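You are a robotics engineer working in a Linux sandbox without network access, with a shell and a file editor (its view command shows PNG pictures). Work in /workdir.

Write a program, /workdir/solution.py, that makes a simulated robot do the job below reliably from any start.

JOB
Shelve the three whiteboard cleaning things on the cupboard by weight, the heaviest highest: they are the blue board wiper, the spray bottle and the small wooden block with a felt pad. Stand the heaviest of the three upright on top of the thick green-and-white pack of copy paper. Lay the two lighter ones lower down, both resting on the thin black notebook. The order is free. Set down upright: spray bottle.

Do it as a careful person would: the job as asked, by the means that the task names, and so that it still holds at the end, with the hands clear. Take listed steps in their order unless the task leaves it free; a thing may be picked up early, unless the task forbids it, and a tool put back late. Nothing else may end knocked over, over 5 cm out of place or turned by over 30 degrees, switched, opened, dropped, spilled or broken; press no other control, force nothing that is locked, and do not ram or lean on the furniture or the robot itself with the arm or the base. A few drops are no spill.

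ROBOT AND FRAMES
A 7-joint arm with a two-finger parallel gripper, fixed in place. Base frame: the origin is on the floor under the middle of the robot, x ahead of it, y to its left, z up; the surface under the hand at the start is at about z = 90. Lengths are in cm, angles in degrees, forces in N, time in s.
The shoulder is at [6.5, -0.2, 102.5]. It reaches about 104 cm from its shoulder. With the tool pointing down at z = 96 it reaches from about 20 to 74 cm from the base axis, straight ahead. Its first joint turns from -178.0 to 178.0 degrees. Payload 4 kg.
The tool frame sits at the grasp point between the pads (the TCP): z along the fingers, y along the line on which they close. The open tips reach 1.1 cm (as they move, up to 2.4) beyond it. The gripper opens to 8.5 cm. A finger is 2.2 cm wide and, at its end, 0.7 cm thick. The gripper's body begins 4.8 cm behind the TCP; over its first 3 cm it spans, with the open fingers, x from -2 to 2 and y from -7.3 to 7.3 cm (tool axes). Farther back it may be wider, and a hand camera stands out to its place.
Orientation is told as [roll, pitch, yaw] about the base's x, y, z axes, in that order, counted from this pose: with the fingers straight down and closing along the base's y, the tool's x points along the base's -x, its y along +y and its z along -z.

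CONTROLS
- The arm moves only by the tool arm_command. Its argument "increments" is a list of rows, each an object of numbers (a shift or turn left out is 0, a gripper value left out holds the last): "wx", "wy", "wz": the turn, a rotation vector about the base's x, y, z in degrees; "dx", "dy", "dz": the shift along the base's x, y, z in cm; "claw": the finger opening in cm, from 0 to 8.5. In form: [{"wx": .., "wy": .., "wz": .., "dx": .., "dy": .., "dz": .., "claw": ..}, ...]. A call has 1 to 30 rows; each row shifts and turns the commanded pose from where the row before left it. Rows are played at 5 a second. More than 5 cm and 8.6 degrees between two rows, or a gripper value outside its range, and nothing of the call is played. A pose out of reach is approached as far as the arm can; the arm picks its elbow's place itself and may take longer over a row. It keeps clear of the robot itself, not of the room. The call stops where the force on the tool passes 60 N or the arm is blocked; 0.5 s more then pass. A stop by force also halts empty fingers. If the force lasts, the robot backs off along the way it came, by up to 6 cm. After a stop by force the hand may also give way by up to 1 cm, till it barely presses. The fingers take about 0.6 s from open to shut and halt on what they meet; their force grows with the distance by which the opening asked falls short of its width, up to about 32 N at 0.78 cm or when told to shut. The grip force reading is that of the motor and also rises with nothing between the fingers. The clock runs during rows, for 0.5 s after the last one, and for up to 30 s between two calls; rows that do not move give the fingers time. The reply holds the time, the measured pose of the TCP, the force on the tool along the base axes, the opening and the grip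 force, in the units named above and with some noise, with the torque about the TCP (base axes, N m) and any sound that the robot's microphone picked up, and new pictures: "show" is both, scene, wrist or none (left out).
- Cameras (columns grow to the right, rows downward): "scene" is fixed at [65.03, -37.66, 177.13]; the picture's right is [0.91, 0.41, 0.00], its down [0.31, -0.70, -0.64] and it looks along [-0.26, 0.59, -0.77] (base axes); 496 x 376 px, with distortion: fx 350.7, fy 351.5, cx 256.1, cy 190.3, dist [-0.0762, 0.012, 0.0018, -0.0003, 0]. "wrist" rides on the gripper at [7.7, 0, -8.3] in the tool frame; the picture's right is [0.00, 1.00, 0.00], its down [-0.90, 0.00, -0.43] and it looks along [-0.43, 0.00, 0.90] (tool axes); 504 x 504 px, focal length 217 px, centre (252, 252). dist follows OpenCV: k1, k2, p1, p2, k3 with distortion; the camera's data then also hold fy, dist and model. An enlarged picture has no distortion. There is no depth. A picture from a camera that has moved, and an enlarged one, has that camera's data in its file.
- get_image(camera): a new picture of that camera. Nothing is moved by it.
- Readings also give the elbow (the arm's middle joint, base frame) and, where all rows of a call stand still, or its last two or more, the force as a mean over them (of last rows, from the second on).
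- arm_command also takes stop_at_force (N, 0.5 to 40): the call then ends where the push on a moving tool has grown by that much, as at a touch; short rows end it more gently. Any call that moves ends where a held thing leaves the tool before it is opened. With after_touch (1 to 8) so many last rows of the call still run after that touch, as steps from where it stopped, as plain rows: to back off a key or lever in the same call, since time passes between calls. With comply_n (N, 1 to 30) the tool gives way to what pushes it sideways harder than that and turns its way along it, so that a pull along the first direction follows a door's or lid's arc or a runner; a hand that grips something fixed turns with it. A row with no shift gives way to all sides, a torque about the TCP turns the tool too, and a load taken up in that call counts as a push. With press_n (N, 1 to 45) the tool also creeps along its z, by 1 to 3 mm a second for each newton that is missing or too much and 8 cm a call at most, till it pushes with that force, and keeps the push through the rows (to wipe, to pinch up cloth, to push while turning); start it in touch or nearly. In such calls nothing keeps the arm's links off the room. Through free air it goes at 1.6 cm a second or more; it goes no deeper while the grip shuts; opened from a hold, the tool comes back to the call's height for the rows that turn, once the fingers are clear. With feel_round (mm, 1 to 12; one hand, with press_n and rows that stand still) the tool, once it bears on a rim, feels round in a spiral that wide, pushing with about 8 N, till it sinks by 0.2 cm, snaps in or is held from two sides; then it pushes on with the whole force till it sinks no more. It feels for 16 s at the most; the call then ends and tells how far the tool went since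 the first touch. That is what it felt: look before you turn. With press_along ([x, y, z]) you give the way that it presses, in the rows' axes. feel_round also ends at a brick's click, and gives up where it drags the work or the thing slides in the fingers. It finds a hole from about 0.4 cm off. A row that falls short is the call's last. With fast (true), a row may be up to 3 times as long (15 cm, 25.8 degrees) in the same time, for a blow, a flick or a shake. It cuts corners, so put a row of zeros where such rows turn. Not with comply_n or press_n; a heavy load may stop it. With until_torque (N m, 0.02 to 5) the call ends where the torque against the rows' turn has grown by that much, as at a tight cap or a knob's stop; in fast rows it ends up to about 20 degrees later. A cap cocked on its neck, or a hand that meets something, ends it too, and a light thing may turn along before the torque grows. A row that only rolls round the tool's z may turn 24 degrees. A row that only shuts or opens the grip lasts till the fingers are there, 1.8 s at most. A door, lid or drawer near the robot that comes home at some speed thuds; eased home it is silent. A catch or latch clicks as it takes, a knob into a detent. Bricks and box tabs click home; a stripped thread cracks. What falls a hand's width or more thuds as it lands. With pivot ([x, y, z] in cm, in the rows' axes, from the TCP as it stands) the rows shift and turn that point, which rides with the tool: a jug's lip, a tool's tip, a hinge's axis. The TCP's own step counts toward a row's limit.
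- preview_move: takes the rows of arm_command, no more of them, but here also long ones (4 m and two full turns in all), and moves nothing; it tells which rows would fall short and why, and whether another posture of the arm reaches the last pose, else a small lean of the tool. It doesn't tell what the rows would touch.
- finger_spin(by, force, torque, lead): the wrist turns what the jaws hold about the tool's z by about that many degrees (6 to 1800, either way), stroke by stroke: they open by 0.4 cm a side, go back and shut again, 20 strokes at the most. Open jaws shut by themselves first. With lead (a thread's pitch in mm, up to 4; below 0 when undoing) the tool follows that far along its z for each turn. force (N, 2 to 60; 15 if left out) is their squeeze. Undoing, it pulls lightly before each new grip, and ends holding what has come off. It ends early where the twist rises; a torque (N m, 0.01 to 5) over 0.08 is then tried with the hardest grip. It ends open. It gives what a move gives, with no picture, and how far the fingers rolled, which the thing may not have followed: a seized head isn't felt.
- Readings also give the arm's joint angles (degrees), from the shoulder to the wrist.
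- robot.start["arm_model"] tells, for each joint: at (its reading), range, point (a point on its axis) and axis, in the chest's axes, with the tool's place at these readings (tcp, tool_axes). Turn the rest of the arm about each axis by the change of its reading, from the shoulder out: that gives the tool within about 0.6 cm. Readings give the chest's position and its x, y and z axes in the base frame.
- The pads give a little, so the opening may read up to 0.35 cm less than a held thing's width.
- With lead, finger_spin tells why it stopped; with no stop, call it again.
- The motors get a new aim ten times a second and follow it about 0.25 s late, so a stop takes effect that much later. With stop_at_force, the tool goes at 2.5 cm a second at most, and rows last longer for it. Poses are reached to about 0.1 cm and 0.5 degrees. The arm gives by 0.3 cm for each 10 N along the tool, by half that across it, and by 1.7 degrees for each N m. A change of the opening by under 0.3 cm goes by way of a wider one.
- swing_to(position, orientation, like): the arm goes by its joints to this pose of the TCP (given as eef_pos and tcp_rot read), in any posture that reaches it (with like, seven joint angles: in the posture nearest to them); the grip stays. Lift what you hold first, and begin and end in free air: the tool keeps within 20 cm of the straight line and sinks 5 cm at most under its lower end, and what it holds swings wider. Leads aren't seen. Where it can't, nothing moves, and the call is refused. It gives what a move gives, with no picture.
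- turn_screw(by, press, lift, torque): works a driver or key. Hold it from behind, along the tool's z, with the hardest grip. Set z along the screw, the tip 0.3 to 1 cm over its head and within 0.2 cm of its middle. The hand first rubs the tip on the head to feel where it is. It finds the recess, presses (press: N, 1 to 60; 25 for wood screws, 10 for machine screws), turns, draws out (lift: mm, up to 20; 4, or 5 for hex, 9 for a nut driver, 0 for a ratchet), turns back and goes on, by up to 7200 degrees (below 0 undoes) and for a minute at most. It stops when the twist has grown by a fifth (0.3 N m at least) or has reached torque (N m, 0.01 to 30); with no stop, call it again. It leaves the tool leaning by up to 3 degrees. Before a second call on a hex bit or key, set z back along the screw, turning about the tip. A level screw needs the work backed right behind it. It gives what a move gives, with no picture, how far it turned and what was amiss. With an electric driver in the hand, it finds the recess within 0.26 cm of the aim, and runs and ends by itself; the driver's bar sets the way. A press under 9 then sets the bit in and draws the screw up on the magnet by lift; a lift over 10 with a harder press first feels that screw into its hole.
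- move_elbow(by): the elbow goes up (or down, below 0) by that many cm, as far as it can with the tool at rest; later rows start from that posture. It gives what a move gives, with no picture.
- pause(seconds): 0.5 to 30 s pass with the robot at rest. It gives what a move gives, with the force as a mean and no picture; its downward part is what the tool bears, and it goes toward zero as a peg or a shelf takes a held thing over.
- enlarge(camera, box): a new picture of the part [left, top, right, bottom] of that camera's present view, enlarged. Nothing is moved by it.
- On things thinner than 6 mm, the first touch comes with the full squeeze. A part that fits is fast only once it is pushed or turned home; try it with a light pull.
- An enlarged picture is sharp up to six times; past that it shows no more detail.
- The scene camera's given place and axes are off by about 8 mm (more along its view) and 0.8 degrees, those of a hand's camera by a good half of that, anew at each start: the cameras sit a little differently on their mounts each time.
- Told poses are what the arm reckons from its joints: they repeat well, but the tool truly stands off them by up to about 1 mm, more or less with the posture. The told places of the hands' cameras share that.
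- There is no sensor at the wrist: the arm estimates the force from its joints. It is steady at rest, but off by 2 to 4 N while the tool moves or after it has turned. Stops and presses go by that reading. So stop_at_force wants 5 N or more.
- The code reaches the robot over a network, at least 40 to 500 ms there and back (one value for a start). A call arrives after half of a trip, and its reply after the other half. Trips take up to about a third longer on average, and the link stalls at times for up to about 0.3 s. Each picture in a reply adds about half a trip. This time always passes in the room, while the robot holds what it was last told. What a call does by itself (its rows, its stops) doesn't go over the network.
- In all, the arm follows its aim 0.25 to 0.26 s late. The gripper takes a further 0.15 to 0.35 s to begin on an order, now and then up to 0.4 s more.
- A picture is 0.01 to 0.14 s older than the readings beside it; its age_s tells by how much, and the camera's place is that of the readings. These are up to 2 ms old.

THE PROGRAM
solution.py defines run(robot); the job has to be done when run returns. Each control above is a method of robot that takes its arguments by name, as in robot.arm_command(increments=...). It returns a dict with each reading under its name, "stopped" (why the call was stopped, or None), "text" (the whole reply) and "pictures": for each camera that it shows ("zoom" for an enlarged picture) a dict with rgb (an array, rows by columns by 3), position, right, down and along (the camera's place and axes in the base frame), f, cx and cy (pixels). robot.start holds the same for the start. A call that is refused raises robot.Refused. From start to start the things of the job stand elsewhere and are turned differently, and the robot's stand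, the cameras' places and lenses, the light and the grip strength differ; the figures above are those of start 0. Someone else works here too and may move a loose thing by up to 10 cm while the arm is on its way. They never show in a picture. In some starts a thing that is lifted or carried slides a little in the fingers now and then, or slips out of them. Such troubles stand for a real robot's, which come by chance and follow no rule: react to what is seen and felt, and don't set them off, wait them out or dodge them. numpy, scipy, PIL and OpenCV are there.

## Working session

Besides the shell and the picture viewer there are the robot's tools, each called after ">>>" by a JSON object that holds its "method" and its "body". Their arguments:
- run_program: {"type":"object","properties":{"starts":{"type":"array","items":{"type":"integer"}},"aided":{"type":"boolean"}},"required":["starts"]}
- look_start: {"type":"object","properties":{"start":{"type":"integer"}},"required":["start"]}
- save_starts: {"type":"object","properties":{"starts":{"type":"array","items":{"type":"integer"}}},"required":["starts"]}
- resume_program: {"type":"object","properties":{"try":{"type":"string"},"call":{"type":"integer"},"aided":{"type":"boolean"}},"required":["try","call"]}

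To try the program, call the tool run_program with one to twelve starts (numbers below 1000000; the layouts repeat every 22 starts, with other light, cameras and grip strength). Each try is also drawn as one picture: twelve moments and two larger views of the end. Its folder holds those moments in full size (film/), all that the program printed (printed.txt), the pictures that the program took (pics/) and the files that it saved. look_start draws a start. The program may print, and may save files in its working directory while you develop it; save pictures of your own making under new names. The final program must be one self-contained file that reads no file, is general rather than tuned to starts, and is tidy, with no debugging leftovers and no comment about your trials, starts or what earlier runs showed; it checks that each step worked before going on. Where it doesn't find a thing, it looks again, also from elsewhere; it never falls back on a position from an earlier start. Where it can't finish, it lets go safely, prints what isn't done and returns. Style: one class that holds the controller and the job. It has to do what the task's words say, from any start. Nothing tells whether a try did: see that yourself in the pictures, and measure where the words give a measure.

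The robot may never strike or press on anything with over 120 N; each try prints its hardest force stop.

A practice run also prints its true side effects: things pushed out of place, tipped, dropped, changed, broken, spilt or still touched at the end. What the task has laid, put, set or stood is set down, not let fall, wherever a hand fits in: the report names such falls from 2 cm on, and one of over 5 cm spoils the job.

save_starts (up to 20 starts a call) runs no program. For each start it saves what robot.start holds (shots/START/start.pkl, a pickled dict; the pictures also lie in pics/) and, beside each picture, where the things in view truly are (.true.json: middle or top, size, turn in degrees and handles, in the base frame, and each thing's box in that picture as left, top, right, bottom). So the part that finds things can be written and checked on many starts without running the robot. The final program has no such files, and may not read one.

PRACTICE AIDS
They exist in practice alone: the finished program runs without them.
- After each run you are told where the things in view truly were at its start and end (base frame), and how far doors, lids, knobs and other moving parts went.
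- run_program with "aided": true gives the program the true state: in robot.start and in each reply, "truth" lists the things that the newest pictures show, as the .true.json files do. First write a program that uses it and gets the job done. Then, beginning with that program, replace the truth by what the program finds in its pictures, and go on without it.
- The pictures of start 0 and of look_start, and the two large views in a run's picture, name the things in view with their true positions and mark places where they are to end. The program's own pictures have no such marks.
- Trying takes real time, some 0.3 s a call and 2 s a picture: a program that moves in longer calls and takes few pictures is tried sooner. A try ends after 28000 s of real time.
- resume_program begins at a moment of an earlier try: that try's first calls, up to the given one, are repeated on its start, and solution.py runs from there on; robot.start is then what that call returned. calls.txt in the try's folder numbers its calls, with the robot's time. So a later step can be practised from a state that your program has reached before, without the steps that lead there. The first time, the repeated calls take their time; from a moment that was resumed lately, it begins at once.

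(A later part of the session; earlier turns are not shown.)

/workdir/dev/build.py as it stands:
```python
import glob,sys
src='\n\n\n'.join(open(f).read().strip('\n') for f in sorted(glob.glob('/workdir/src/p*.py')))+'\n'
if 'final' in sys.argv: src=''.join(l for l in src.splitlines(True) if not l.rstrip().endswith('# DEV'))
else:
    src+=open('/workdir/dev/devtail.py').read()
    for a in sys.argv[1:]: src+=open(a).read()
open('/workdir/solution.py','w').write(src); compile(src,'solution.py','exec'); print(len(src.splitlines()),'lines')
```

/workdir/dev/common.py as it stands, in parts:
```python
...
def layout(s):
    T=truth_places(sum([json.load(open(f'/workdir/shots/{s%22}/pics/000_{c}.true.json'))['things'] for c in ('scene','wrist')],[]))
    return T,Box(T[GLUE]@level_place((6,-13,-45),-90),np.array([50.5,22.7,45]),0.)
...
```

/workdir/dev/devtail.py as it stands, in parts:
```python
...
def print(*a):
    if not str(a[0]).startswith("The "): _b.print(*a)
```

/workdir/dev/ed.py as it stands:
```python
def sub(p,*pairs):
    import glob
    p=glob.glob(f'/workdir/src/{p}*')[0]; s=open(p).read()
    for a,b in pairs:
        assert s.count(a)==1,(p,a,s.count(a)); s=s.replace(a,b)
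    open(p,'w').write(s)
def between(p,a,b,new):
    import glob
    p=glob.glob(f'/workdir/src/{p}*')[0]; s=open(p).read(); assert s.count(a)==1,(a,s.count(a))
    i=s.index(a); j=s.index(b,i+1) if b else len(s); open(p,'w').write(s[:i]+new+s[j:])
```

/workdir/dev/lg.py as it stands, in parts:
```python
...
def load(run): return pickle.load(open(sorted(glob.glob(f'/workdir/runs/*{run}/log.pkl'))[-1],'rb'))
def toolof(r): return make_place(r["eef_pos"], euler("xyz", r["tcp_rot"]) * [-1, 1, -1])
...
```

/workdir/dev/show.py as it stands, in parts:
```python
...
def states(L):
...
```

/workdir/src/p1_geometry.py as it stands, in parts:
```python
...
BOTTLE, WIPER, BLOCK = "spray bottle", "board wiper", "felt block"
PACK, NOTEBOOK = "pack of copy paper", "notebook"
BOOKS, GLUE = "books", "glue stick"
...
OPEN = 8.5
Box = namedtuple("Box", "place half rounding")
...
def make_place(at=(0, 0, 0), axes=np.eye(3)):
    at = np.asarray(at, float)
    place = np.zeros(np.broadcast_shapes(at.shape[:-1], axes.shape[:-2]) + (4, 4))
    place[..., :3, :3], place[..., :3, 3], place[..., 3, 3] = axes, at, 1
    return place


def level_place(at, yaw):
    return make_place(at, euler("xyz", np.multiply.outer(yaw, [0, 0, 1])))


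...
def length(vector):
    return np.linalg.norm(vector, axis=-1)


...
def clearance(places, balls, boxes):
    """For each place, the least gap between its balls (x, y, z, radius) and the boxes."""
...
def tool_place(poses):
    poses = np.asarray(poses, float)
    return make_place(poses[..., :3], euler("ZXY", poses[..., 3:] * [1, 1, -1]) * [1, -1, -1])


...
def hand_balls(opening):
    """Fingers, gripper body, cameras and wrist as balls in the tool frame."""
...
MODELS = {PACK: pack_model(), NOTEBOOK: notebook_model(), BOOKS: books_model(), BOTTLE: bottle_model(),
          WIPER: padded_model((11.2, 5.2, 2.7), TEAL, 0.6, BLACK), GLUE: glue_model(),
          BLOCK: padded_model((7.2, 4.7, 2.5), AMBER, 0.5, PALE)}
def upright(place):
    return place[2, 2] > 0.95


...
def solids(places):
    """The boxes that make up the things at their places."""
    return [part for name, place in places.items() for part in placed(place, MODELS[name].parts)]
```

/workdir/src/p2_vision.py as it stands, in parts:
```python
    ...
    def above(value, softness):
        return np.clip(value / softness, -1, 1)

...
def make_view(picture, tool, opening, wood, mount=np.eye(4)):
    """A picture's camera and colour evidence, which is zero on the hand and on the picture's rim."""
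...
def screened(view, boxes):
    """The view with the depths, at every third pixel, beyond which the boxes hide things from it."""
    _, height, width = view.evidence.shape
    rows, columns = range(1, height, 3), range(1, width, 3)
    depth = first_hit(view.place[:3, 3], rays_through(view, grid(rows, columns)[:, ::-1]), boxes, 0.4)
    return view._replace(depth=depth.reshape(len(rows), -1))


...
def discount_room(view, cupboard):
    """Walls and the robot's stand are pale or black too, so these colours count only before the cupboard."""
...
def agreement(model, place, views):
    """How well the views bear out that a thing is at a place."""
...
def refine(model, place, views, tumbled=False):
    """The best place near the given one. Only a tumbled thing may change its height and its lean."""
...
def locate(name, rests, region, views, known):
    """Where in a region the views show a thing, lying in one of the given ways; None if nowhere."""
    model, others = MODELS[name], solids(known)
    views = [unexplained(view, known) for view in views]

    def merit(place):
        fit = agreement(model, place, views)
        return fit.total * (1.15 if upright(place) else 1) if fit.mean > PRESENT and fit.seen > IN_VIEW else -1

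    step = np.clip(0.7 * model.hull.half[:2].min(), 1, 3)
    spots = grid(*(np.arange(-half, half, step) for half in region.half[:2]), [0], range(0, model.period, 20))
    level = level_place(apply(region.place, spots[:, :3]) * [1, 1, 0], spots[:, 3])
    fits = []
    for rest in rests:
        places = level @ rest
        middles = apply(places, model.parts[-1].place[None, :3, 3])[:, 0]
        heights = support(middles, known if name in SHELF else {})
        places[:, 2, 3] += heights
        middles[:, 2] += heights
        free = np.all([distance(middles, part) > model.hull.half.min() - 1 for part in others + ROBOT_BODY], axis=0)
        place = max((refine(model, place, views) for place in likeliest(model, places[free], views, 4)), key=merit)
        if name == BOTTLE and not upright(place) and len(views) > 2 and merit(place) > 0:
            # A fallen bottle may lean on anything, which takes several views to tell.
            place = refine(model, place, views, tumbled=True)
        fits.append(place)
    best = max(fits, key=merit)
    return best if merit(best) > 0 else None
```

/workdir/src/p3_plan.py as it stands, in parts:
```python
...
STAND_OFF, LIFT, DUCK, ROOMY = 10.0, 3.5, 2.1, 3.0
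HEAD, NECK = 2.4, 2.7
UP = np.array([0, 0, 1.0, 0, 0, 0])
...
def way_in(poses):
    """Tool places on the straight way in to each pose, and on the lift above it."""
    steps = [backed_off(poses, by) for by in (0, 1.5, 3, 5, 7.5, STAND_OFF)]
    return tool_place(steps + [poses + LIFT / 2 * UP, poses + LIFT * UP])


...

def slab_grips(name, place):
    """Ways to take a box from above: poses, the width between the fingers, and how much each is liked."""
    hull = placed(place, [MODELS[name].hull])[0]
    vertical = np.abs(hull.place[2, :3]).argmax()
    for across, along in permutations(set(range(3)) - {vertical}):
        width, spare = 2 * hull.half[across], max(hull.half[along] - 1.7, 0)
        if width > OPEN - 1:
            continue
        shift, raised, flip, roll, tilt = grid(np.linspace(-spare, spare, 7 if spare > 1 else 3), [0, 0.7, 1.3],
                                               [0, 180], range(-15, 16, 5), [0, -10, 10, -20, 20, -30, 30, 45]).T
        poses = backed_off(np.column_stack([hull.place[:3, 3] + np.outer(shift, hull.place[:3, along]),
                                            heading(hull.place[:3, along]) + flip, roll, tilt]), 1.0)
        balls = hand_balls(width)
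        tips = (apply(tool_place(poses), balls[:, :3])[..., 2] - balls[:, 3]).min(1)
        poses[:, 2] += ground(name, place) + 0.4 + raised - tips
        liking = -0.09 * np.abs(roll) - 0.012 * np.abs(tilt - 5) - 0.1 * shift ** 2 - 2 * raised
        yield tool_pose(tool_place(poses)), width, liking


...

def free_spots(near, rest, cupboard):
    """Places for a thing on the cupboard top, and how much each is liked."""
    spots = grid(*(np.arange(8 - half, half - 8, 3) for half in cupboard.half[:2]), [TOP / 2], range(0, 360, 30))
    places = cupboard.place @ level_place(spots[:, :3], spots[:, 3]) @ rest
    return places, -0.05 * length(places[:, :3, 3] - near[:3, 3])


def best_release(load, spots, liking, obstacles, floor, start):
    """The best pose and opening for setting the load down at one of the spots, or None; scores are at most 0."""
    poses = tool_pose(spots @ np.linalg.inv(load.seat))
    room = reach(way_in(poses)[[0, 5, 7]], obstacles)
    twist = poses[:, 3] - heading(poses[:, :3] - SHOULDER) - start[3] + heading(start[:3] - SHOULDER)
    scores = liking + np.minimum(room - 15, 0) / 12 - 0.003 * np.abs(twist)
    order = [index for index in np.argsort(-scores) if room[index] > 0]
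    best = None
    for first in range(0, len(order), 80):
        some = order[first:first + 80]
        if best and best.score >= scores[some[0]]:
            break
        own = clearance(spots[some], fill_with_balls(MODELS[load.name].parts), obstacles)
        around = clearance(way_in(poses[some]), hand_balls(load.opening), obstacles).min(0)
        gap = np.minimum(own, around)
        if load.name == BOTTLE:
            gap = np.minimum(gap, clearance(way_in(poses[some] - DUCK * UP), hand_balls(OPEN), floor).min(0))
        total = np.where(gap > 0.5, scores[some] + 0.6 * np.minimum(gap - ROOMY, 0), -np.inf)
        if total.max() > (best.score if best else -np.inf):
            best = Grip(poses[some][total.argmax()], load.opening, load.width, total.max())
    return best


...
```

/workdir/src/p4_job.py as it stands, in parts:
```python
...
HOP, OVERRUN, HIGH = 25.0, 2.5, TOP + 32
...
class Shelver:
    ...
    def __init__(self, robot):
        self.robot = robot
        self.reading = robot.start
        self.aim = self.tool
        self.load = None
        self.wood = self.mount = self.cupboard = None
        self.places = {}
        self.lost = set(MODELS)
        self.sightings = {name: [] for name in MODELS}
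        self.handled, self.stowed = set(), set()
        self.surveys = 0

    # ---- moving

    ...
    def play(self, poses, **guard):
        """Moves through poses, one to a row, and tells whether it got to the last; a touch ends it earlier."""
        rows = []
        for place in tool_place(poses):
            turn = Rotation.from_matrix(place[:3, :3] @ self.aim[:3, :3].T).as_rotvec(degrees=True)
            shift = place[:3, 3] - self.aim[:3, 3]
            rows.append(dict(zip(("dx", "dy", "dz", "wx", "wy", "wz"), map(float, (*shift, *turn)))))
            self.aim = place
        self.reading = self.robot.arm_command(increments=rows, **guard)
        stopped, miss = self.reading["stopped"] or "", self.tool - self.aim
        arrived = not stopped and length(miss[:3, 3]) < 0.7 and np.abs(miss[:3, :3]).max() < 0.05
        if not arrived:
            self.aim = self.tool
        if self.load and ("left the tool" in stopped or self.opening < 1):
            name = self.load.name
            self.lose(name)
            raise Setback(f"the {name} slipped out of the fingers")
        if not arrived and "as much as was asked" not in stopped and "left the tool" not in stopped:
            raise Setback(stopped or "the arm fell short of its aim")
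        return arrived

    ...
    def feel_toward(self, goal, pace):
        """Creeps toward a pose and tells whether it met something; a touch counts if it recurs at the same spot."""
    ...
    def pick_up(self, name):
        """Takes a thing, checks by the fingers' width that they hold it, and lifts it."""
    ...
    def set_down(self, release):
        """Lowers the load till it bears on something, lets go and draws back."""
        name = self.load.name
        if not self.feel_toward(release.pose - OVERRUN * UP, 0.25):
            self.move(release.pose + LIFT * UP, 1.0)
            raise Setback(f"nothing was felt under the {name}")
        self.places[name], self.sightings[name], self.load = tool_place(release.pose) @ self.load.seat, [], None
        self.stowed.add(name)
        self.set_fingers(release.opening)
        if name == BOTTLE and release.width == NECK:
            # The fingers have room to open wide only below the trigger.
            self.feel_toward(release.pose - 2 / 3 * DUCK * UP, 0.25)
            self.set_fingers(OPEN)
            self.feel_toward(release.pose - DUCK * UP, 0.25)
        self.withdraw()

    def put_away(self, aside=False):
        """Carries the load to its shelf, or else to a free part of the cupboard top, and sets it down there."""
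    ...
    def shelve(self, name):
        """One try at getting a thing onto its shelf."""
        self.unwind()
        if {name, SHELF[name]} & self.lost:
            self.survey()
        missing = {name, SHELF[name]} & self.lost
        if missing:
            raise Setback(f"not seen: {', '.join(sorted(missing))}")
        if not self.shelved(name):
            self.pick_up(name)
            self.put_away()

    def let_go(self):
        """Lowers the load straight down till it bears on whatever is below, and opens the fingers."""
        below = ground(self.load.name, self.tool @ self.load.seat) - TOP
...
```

View /workdir/runs/020_start138/film.png

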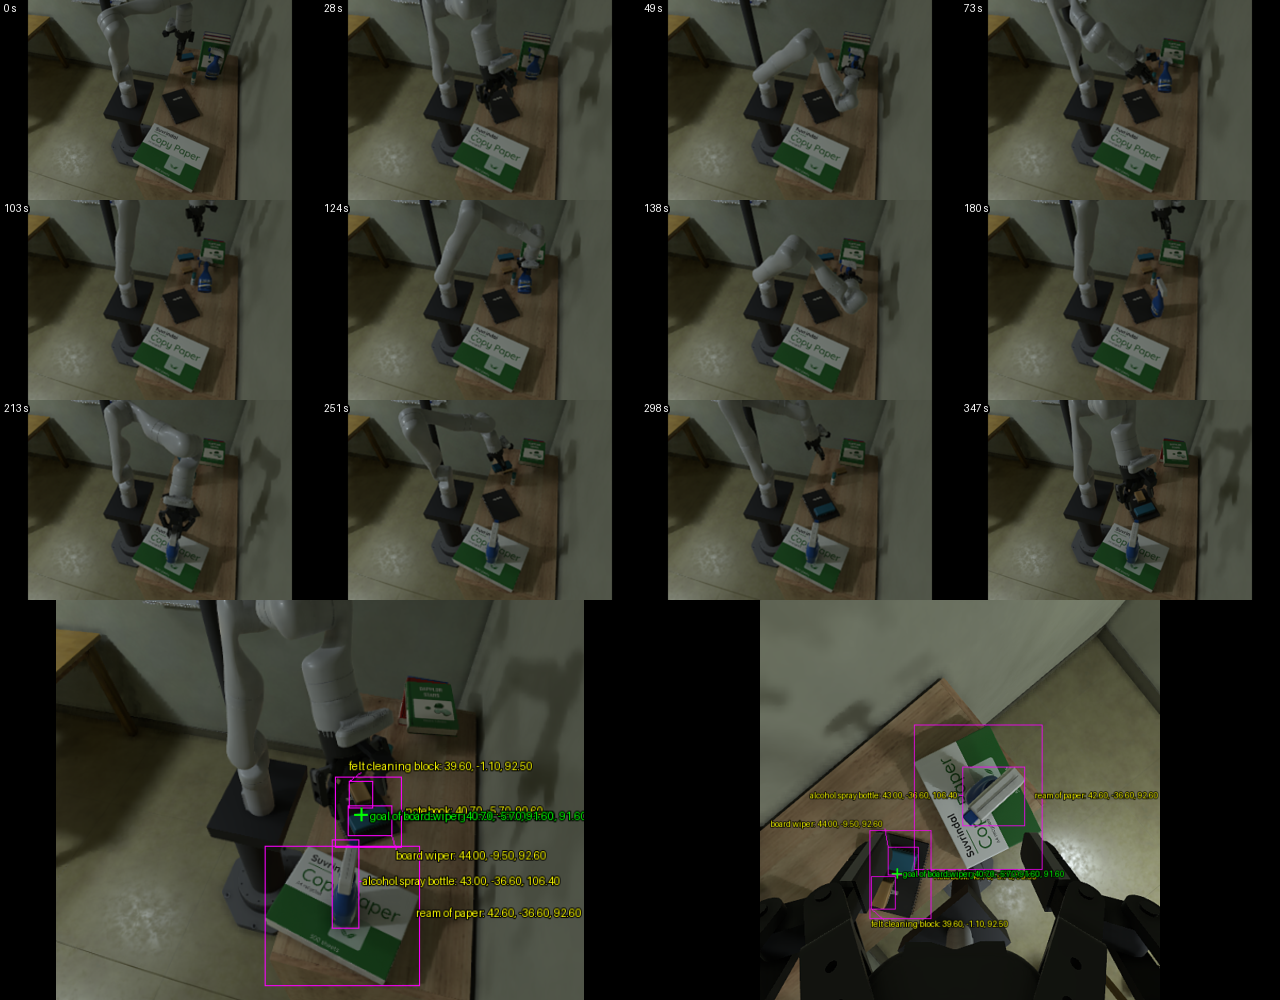

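```bash
cd /workdir/dev; cat common.py | head -60; python3 lg.py 020_start125 8 42 -v | grep -v get_i | cut -c1-190;  python3 lg.py 020_start147 8 30 | grep -v get_i | cut -c1-150
```

```text
import pickle,sys,time,json,glob
exec(''.join(open(f).read() for f in sorted(glob.glob('/workdir/src/p*.py'))))
np.set_printoptions(precision=2,suppress=True,linewidth=220)
def truth_places(things):
    out={}
    for t in things:
        n=t['name']; 
        if 'yaw' not in t: continue
        at=np.r_[t['centre'][:2],t['foot_top_z'][0]]
        if n=='alcohol spray bottle': out[BOTTLE]=level_place(at,t['yaw']+180)@make_place((-0.85,0,0))
        if n=='ream of paper': out[PACK]=level_place(at,t['yaw'])
        if n=='notebook': out[NOTEBOOK]=level_place(at,t['yaw']+90)
        if n=='board wiper': out[WIPER]=level_place(at,t['yaw'])
        if n=='felt cleaning block': out[BLOCK]=level_place(at,t['yaw'])
        if n=='glue stick':
            out[GLUE]=g=level_place(at,t['yaw']); out[BOOKS]=g@level_place((9.0,18.3,0),-90)
    return out
def layout(s):
    T=truth_places(sum([json.load(open(f'/workdir/shots/{s%22}/pics/000_{c}.true.json'))['things'] for c in ('scene','wrist')],[]))
    return T,Box(T[GLUE]@level_place((6,-13,-45),-90),np.array([50.5,22.7,45]),0.)
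def err(n,p,t):
    d=(p-t)[:3,3]; per=MODELS[n].period; a=(heading(p[:3,0])-heading(t[:3,0])+per/2)%per-per/2
    return np.r_[d[:2],a]
9 arm_c 9  t16 [ 21.7  41.1 126.1  69.    0.1  15.2] w 8.52 fz -3.2 
   find pack of copy paper (array([62.63, 18.57, 90.  ]), np.float64(1.0), array([ 0.23,  0.47, -0.07]))
   find notebook (array([39.93, 32.27, 90.  ]), np.float64(1.0), array([-0.27,  0.17, -0.2 ]))
   find books (array([19.8, 64.5, 90. ]), np.float64(1.0), array([-0.02,  0.39,  0.01]))
   find spray bottle (array([45.83, 60.03, 90.  ]), np.float64(1.0), array([  -0.13,    0.06, -173.4 ]))
   find board wiper (array([ 9.39, 53.32, 90.  ]), np.float64(1.0), array([-0.21,  0.12,  1.76]))
   find glue stick (array([26.3 , 44.64, 90.  ]), np.float64(1.0), array([-0.1 , -0.16, -0.24]))
   find felt block (array([34.48, 52.83, 90.  ]), np.float64(1.0), array([-0.02,  0.23,  0.88]))
   grip spray bottle [ 45.   59.6 105.2  27.6   0.   80. ] [8.5 2.7 2.5]
11 arm_c 2 claw t28 [ 21.7  41.  126.   68.9   0.1  15.1] w 8.52 fz -4.2 
12 arm_c 11  t31 [ 29.   48.  116.5  48.5   0.2  47.6] w 8.52 fz -2.7 
       book 0.53>0.58(0.8) 0.7; spra 0.31>0.33(1.0) 0.3; glue 0.35>0.42(1.0) 0.3; felt 0.69>0.72(1.0) 0.3;
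14 arm_c 11  t35 [ 36.2  55.  106.9  27.7  -0.2  80.1] w 8.52 fz -0.7 
       spra 0.38>0.42(1.0) 1.2;
16 arm_c 6 G t37 [ 38.8  56.  106.6  28.1  -0.1  80.1] w 8.52 fz -1.0 
       spra 0.37>0.40(1.0) 1.2;
18 arm_c 6 G t39 [ 41.2  56.9 106.1  30.5   0.3  80.2] w 8.52 fz -0.2 
       spra 0.33>0.35(1.0) 0.7;
20 arm_c 6 G t42 [ 43.5  58.2 105.6  34.7  -0.   80.2] w 8.52 fz 1.6 
       spra 0.26>0.30(0.9) 1.5;
22 arm_c 6 G t44 [ 45.6  59.6 105.2  37.4   0.1  80.4] w 8.52 fz 0.0 
       spra 0.17>0.23(0.9) 1.3;
24 arm_c 2 claw t46 [ 45.6  59.5 105.2  37.6  -0.   79.9] w 2.83 fz -0.8 
25 arm_c 7  t48 [ 45.7  59.6 108.8  37.6   0.1  79.9] w 2.83 fz -6.0 
   release spray bottle [ 61.5  19.1 110.4 -19.8   0.   80. ] [ 4.5  2.7 -0.1]
27 arm_c 16  t53 [ 45.5  45.6 109.7  11.4   0.   79.8] w 2.83 fz -5.0 
       pack 0.84>0.85(0.4) 0.3;
29 arm_c 19  t58 [ 54.3  30.9 113.7 -23.4   0.2  80.1] w 2.83 fz -4.8 
31 arm_c 15  t62 [ 61.5  19.  114.  -20.    0.1  79.9] w 2.83 fz -5.9 
33 arm_c 24 G t66 [ 61.4  19.  110.4 -19.9   0.3  80.3] w 2.83 fz -2.7 stopped in row 17: the force on the tool changed by as much 
34 arm_c 11 G t67 [ 61.5  19.  110.4 -20.    0.   80.2] w 2.83 fz -3.0 stopped in row 3: the force on the tool changed by as much a
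35 arm_c 2 claw t68 [ 61.5  19.  110.4 -19.5   0.1  80.2] w 4.49 fz -0.2 
36 arm_c 6 G t70 [ 61.5  19.  109.  -19.5  -0.1  79.8] w 4.49 fz -0.7 
37 arm_c 2 claw t72 [ 61.5  19.1 108.9 -19.5  -0.1  79.8] w 8.47 fz -0.2 
38 arm_c 3 G t73 [ 61.5  19.1 108.3 -19.5  -0.2  79.8] w 8.47 fz -1.2 
39 arm_c 11  t76 [ 52.2  22.4 110.  -19.6  -0.1  79.8] w 8.47 fz 0.7 
       pack 0.48>0.55(0.4) 0.7; spra 0.37>0.40(1.0) 1.0;
   grip board wiper [  9.2  53.4  92.8 -44.2   5.   10. ] [6.8 5.2 3.9]
41 arm_c 2 claw t80 [ 52.2  22.4 110.  -19.5  -0.1  79.8] w 6.88 fz -0.4 
42 arm_c 8  t82 [ 37.7  31.4 108.  -24.7   4.   53.7] w 6.88 fz -1.3 
9 arm_c 9  t17 [ 17.   42.6 126.   75.3  -0.3  15.2] w 8.53 fz 2.8 
   find pack of copy paper (array([62.58, 18.39, 90.  ]), np.float64(1.0), array([ 0.18,  0.29, -0.19]))
   find notebook (array([39.91, 32.22, 90.  ]), np.float64(1.0), array([-0.29,  0.12,  0.02]))
   find books (array([19.86, 64.41, 90.  ]), np.float64(1.0), array([0.04, 0.3 , 0.76]))
   find spray bottle (array([45.89, 59.82, 90.  ]), np.float64(1.0), array([  -0.07,   -0.15, -174.14]))
   find board wiper (array([ 9.43, 53.25, 90.  ]), np.float64(1.0), array([-0.17,  0.05, -0.03]))
   find glue stick (array([26.31, 44.58, 90.  ]), np.float64(1.0), array([-0.09, -0.22, -0.12]))
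   find felt block (array([34.49, 52.67, 90.  ]), np.float64(1.0), array([-0.01,  0.07,  0.79]))
   grip spray bottle [ 45.   59.4 105.2  26.9   0.   80. ] [8.5 2.7 2.5]
11 arm_c 2 claw t28 [ 17.   42.6 126.   75.2  -0.2  15.3] w 8.53 fz 2.1 
12 arm_c 12  t32 [ 26.6  48.7 116.5  50.9  -0.1  47.8] w 8.53 fz 2.6 
14 arm_c 12  t36 [ 36.2  54.8 106.9  26.6   0.1  80.3] w 8.53 fz 2.2 
16 arm_c 6 G t39 [ 38.4  56.4 106.5  24.3   0.1  80.3] w 8.53 fz 0.0 
18 arm_c 6 G t41 [ 40.9  57.  106.1  28.5   0.1  80.2] w 8.53 fz 0.5 
20 arm_c 6 G t44 [ 43.3  58.  105.6  33.5   0.1  80.4] w 8.53 fz -0.5 
22 arm_c 6 G t46 [ 45.3  59.3 105.2  33.5   0.1  80.3] w 8.53 fz 0.0 
24 arm_c 2 claw t49 [ 45.3  59.4 105.2  33.1   0.1  80.1] w 2.8 fz -1.1 
25 arm_c 7  t51 [ 45.4  59.4 108.7  33.1   0.1  79.9] w 2.8 fz -7.0 
   release spray bottle [ 60.7  18.9 110.4 -15.5   0.   80. ] [ 4.5  2.7 -0. ]
27 arm_c 10  t55 [ 45.1  50.8 109.5  19.6   0.3  80. ] w 2.8 fz -6.2 
29 arm_c 26  t61 [ 55.1  29.8 114.1  -7.6   0.3  80.1] w 2.8 fz -6.6 
```

```bash
cd /workdir/dev; cat show.py; cat viz.py | head -30; python3 show.py 020_start125 6 8 10 13 15
```

```text
from lg import *
from viz import label,draw,dots
def states(L):
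    n=-1; out={}; S=None; pend=[]
    for name,k,r,t in L:
        if name=='trace':
            S=r
            for p in pend: out[p]=out[p][:2]+(S,)
            pend=[]; continue
        n+=1
        if 'eef_pos' in r: R=r
        if name=='get_image': out[n]=(r['pictures']['wrist'],R,S); pend.append(n)
    return out
if __name__=='__main__':
  ims=[]
  for a in sys.argv[1:]:
    if not a.isdigit(): St=states(load(a)); continue
    p,R,S=St[int(a)]; v=make_view(p,toolof(R),R['grip_width'],S['wood'],S['mount']); discount_room(v,Box(*S['cupboard']))
    im=p['rgb'].copy(); lb=label(v._replace(evidence=v.evidence/LEVELS))
    for k,pl in S['places'].items(): draw(lb,v,k,pl)
    ims.append(np.vstack([im,lb]))
  out=np.hstack(ims); cv2.imwrite('/workdir/my/viz.png',cv2.resize(out,None,fx=min(1,1500/out.shape[1]),fy=min(1,1500/out.shape[1]),interpolation=cv2.INTER_AREA)[...,::-1])
from common import *
COL={WOOD:(200,160,110),AMBER:(255,160,0),TEAL:(0,220,220),BLUE:(0,60,255),GREEN:(0,200,0),RED:(255,0,0),PALE:(255,255,255),BLACK:(90,90,90)}
def label(v):
    out=np.zeros(v.evidence.shape[1:]+(3,),np.uint8)
    for k,c in COL.items(): out[v.evidence[k]>0.1]=c
    return out
def draw(img,v,n,p,c=(255,0,255)):
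    for b in placed(p,MODELS[n].parts):
        px=project(v,corners(b))
        for i in range(8):
            for j in (1,2,4):
                if i&j==0: cv2.line(img,tuple(np.clip(px[i],-2000,2000).astype(int).tolist()),tuple(np.clip(px[i|j],-2000,2000).astype(int).tolist()),c,1)
def dots(img,v,n,p):
    M=MODELS[n]; pts,w=facing(v,p[None],M.skin)
    for q,ww,c in zip(project(v,pts[0]),w[0],M.skin.colours):
        if ww>0 and 0<q[0]<503 and 0<q[1]<503: img[int(q[1]),int(q[0])]=COL[c]
if __name__=='__main__':
  rows=[]
  for s in map(int,sys.argv[1:]):
    L=pickle.load(open(f'/workdir/runs/007_start{s}/log.pkl','rb')); T=truth_places(L[0]['truth'])
    wood=wood_colour(L); V=[make_view(p,make_place(p['tcp'],p['R']),8.5,wood) for p in L]
    cup=layout(s)[1]
    for v in V: discount_room(v,cup)
    ims=[p['rgb'].copy() for p in L]
    for im,v in zip(ims,V): dots(im,v,BOOKS,T[BOOKS])
    print([np.round(agreement(MODELS[BOOKS],T[BOOKS],[v],[]),2) for v in V])
    rows+=[np.hstack(ims[2:]),np.hstack([label(v) for v in V[2:]])]
  cv2.imwrite('/workdir/my/viz.png',np.vstack(rows)[...,::-1])
```

View /workdir/my/viz.png

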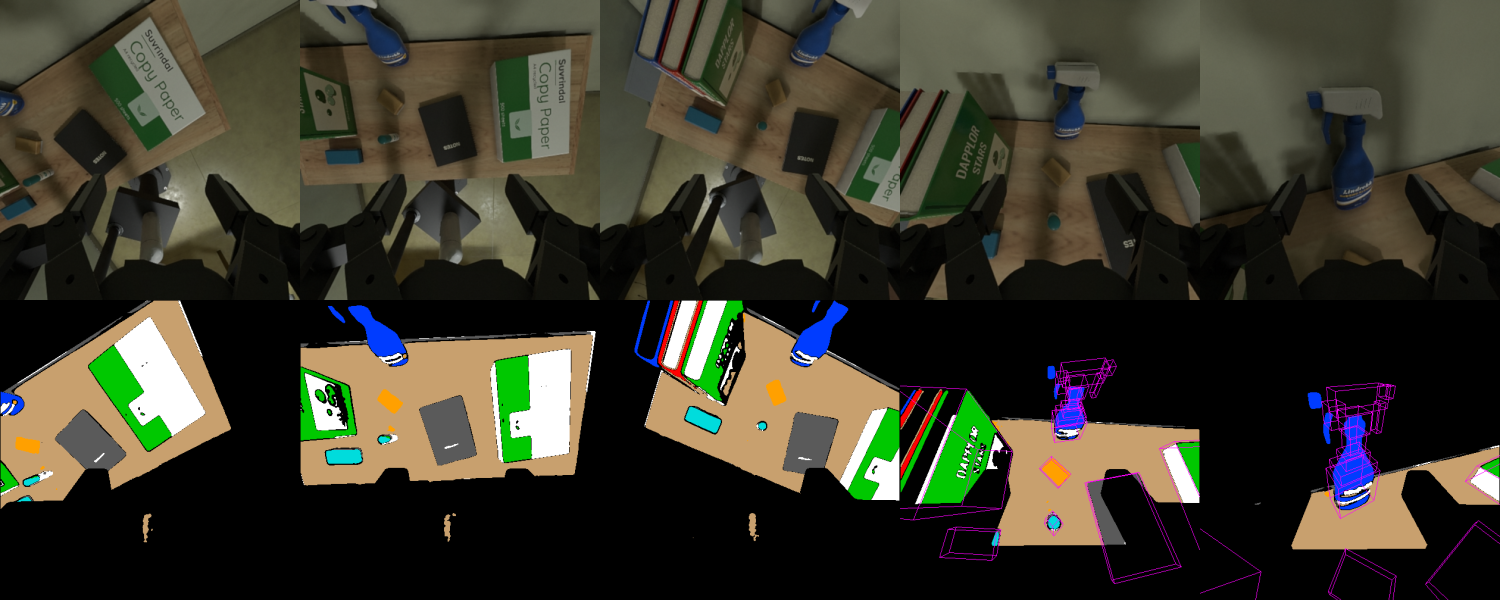

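```bash
cd /workdir/dev; cat > flip.py <<'E'
from show import *
cv2.setNumThreads(1)
H=level_place((0,0,0),180); M=MODELS[BOTTLE]
def one(f):
    run=f.split('/')[3]; L=pickle.load(open(f,'rb')); St=states(L); T,cup=layout(int(run.split('start')[1]))
    ns=sorted(St); S=St[ns[5]][2]; known={a:b for a,b in S['places'].items() if a in(PACK,NOTEBOOK,BOOKS)}
    def V(n):
        p,R,_=St[n]; v=make_view(p,toolof(R),R['grip_width'],S['wood'],S['mount']); discount_room(v,Box(*S['cupboard'])); return screened(v,solids(known))
    vs=[V(n) for n in ns[:5]]
    p=locate(BOTTLE,M.rests[:1],Box(*S['cupboard']),vs,known)
    out=[]
    for k in (5,6,7):
        w=vs[-5:]
        a,b=(agreement(M,refine(M,q,w),w) for q in (T[BOTTLE],T[BOTTLE]@H)); out.append('%.3f/%.3f (%.2f/%.2f)'%(a.total,b.total,a.mean,b.mean)); vs.append(V(ns[k]))
    print(run,None if p is None else err(BOTTLE,p,T[BOTTLE]),*out,flush=True)
from multiprocessing import Pool
with Pool(2) as p: p.map(one,sorted(sum([glob.glob(f'/workdir/runs/{a}*/log.pkl') for a in sys.argv[1:]],[])),1)
E
python3 flip.py 020 011_start15 014_start59 014_start81 015_start59
```

```text
011_start15 [0.04 0.15 4.66] 0.077/0.068 (0.70/0.62) 0.101/0.083 (0.60/0.50) 0.158/0.120 (0.52/0.43)
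014_start59 [  -0.12   -0.21 -173.45] 0.068/0.058 (0.65/0.54) 0.100/0.081 (0.57/0.47) 0.154/0.117 (0.52/0.42)
015_start59 [  -0.09   -0.16 -174.13] 0.067/0.057 (0.64/0.52) 0.099/0.080 (0.57/0.46) 0.153/0.116 (0.51/0.41)
014_start81 [ 0.05  0.13 -1.98] 0.043/0.037 (0.78/0.62) 0.078/0.063 (0.61/0.47) 0.156/0.115 (0.56/0.41)
020_start110 [-0.09 -0.17 -0.49] 0.096/0.077 (0.68/0.54) 0.142/0.107 (0.70/0.53) 0.190/0.148 (0.73/0.56)
020_start111 [-0.03 -0.33  0.22] 0.120/0.109 (0.71/0.60) 0.146/0.119 (0.70/0.54) 0.184/0.141 (0.71/0.54)
020_start112 [-0.11  0.04  3.53] 0.077/0.067 (0.64/0.52) 0.095/0.084 (0.57/0.48) 0.122/0.104 (0.56/0.43)
020_start113 [-0.21 -0.11  3.26] 0.090/0.080 (0.65/0.60) 0.102/0.085 (0.56/0.47) 0.154/0.121 (0.59/0.45)
020_start116 [-0.13  0.12  0.04] 0.079/0.055 (0.50/0.37) 0.112/0.078 (0.55/0.39) 0.107/0.076 (0.61/0.43)
020_start114 [-0.17  0.06  0.7 ] 0.178/0.142 (0.76/0.63) 0.192/0.150 (0.77/0.62) 0.199/0.149 (0.77/0.59)
020_start121 [-0.05 -0.25  0.1 ] 0.101/0.089 (0.73/0.65) 0.142/0.117 (0.75/0.62) 0.185/0.149 (0.77/0.62)
020_start125 [  -0.13    0.06 -173.4 ] 0.051/0.046 (0.70/0.65) 0.088/0.073 (0.59/0.51) 0.182/0.146 (0.53/0.46)
020_start138 [-0.13 -0.05 -2.86] 0.133/0.099 (0.65/0.49) 0.133/0.100 (0.67/0.50) 0.095/0.069 (0.62/0.48)
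020_start147 [  -0.07   -0.15 -174.14] 0.072/0.062 (0.64/0.54) 0.101/0.082 (0.58/0.48) 0.171/0.138 (0.53/0.47)
```

```bash
cd /workdir/dev; cat > e3.py <<'E'
from ed import *
sub('p2',('''        if name == BOTTLE and not upright(place) and len(views) > 2 and merit''','''        place = max(place, refine(model, place @ level_place((0, 0, 0), 180), views), key=merit)
        if name == BOTTLE and not upright(place) and len(views) > 2 and merit'''))
sub('p3',
('''def free_spots(near, rest, cupboard):
    """Places for a thing on the cupboard top, and how much each is liked."""
''','''def free_spots(near, rest, cupboard, obstacles):
    """Places for a thing on the cupboard top, and how much each is liked: near, and with room for the hand above."""
'''),
('''    return places, -0.05 * length(places[:, :3, 3] - near[:3, 3])
''','''    room = clearance(make_place(places[:, :3, 3]), np.array([[0, 0, 22, 10]]), obstacles)
    return places, 0.3 * np.minimum(room, 0) - 0.1 * length(places[:, :3, 3] - near[:3, 3])
'''),
('''        if load.name == BOTTLE:
            gap = np.minimum(gap, clearance(way_in(poses[some] - DUCK * UP), hand_balls(OPEN), floor).min(0))
''','''        if by_the_neck(load):
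            ducked = way_in(poses[some] - DUCK * UP)
            gap = np.minimum(gap, clearance(ducked, hand_balls(OPEN), obstacles + floor).min(0))
'''),
('''def slab_grips(name, place):''','''def by_the_neck(load):
    return load.name == BOTTLE and load.width == NECK


def slab_grips(name, place):'''))
sub('p4',
('        if name == BOTTLE and release.width == NECK:\n','        if by_the_neck(load):\n'),
('''        name = self.load.name
        if not self.feel_toward(release.pose - OVERRUN''','''        load, name = self.load, self.load.name
        if not self.feel_toward(release.pose - OVERRUN'''),
('tool_place(release.pose) @ self.load.seat, [], None','tool_place(release.pose) @ load.seat, [], None'),
('''            self.pick_up(name)
            self.put_away()
''','''            self.pick_up(name)
            # A bottle that slips from a grip on its neck topples, so it is first moved to where its head is free.
            self.regripping = by_the_neck(self.load) and not self.regripping
            self.put_away(aside=self.regripping)
'''),
('''        self.surveys = 0
''','''        self.surveys = 0
        self.regripping = False
'''))
E
python3 e3.py; python3 build.py; python3 flip.py 020_start125 020_start147 014_start59 015_start59
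```

```text
1418 lines
015_start59 [-0.02 -0.22 -2.29] 0.067/0.057 (0.64/0.52) 0.099/0.080 (0.57/0.46) 0.153/0.116 (0.51/0.41)
014_start59 [-0.05 -0.21 -0.39] 0.068/0.058 (0.65/0.54) 0.100/0.081 (0.57/0.47) 0.154/0.117 (0.52/0.42)
020_start125 [-0.08 -0.01 -1.89] 0.051/0.046 (0.70/0.65) 0.088/0.073 (0.59/0.51) 0.182/0.146 (0.53/0.46)
020_start147 [-0.03 -0.18 -1.19] 0.072/0.062 (0.64/0.54) 0.101/0.082 (0.58/0.48) 0.171/0.138 (0.53/0.47)
```

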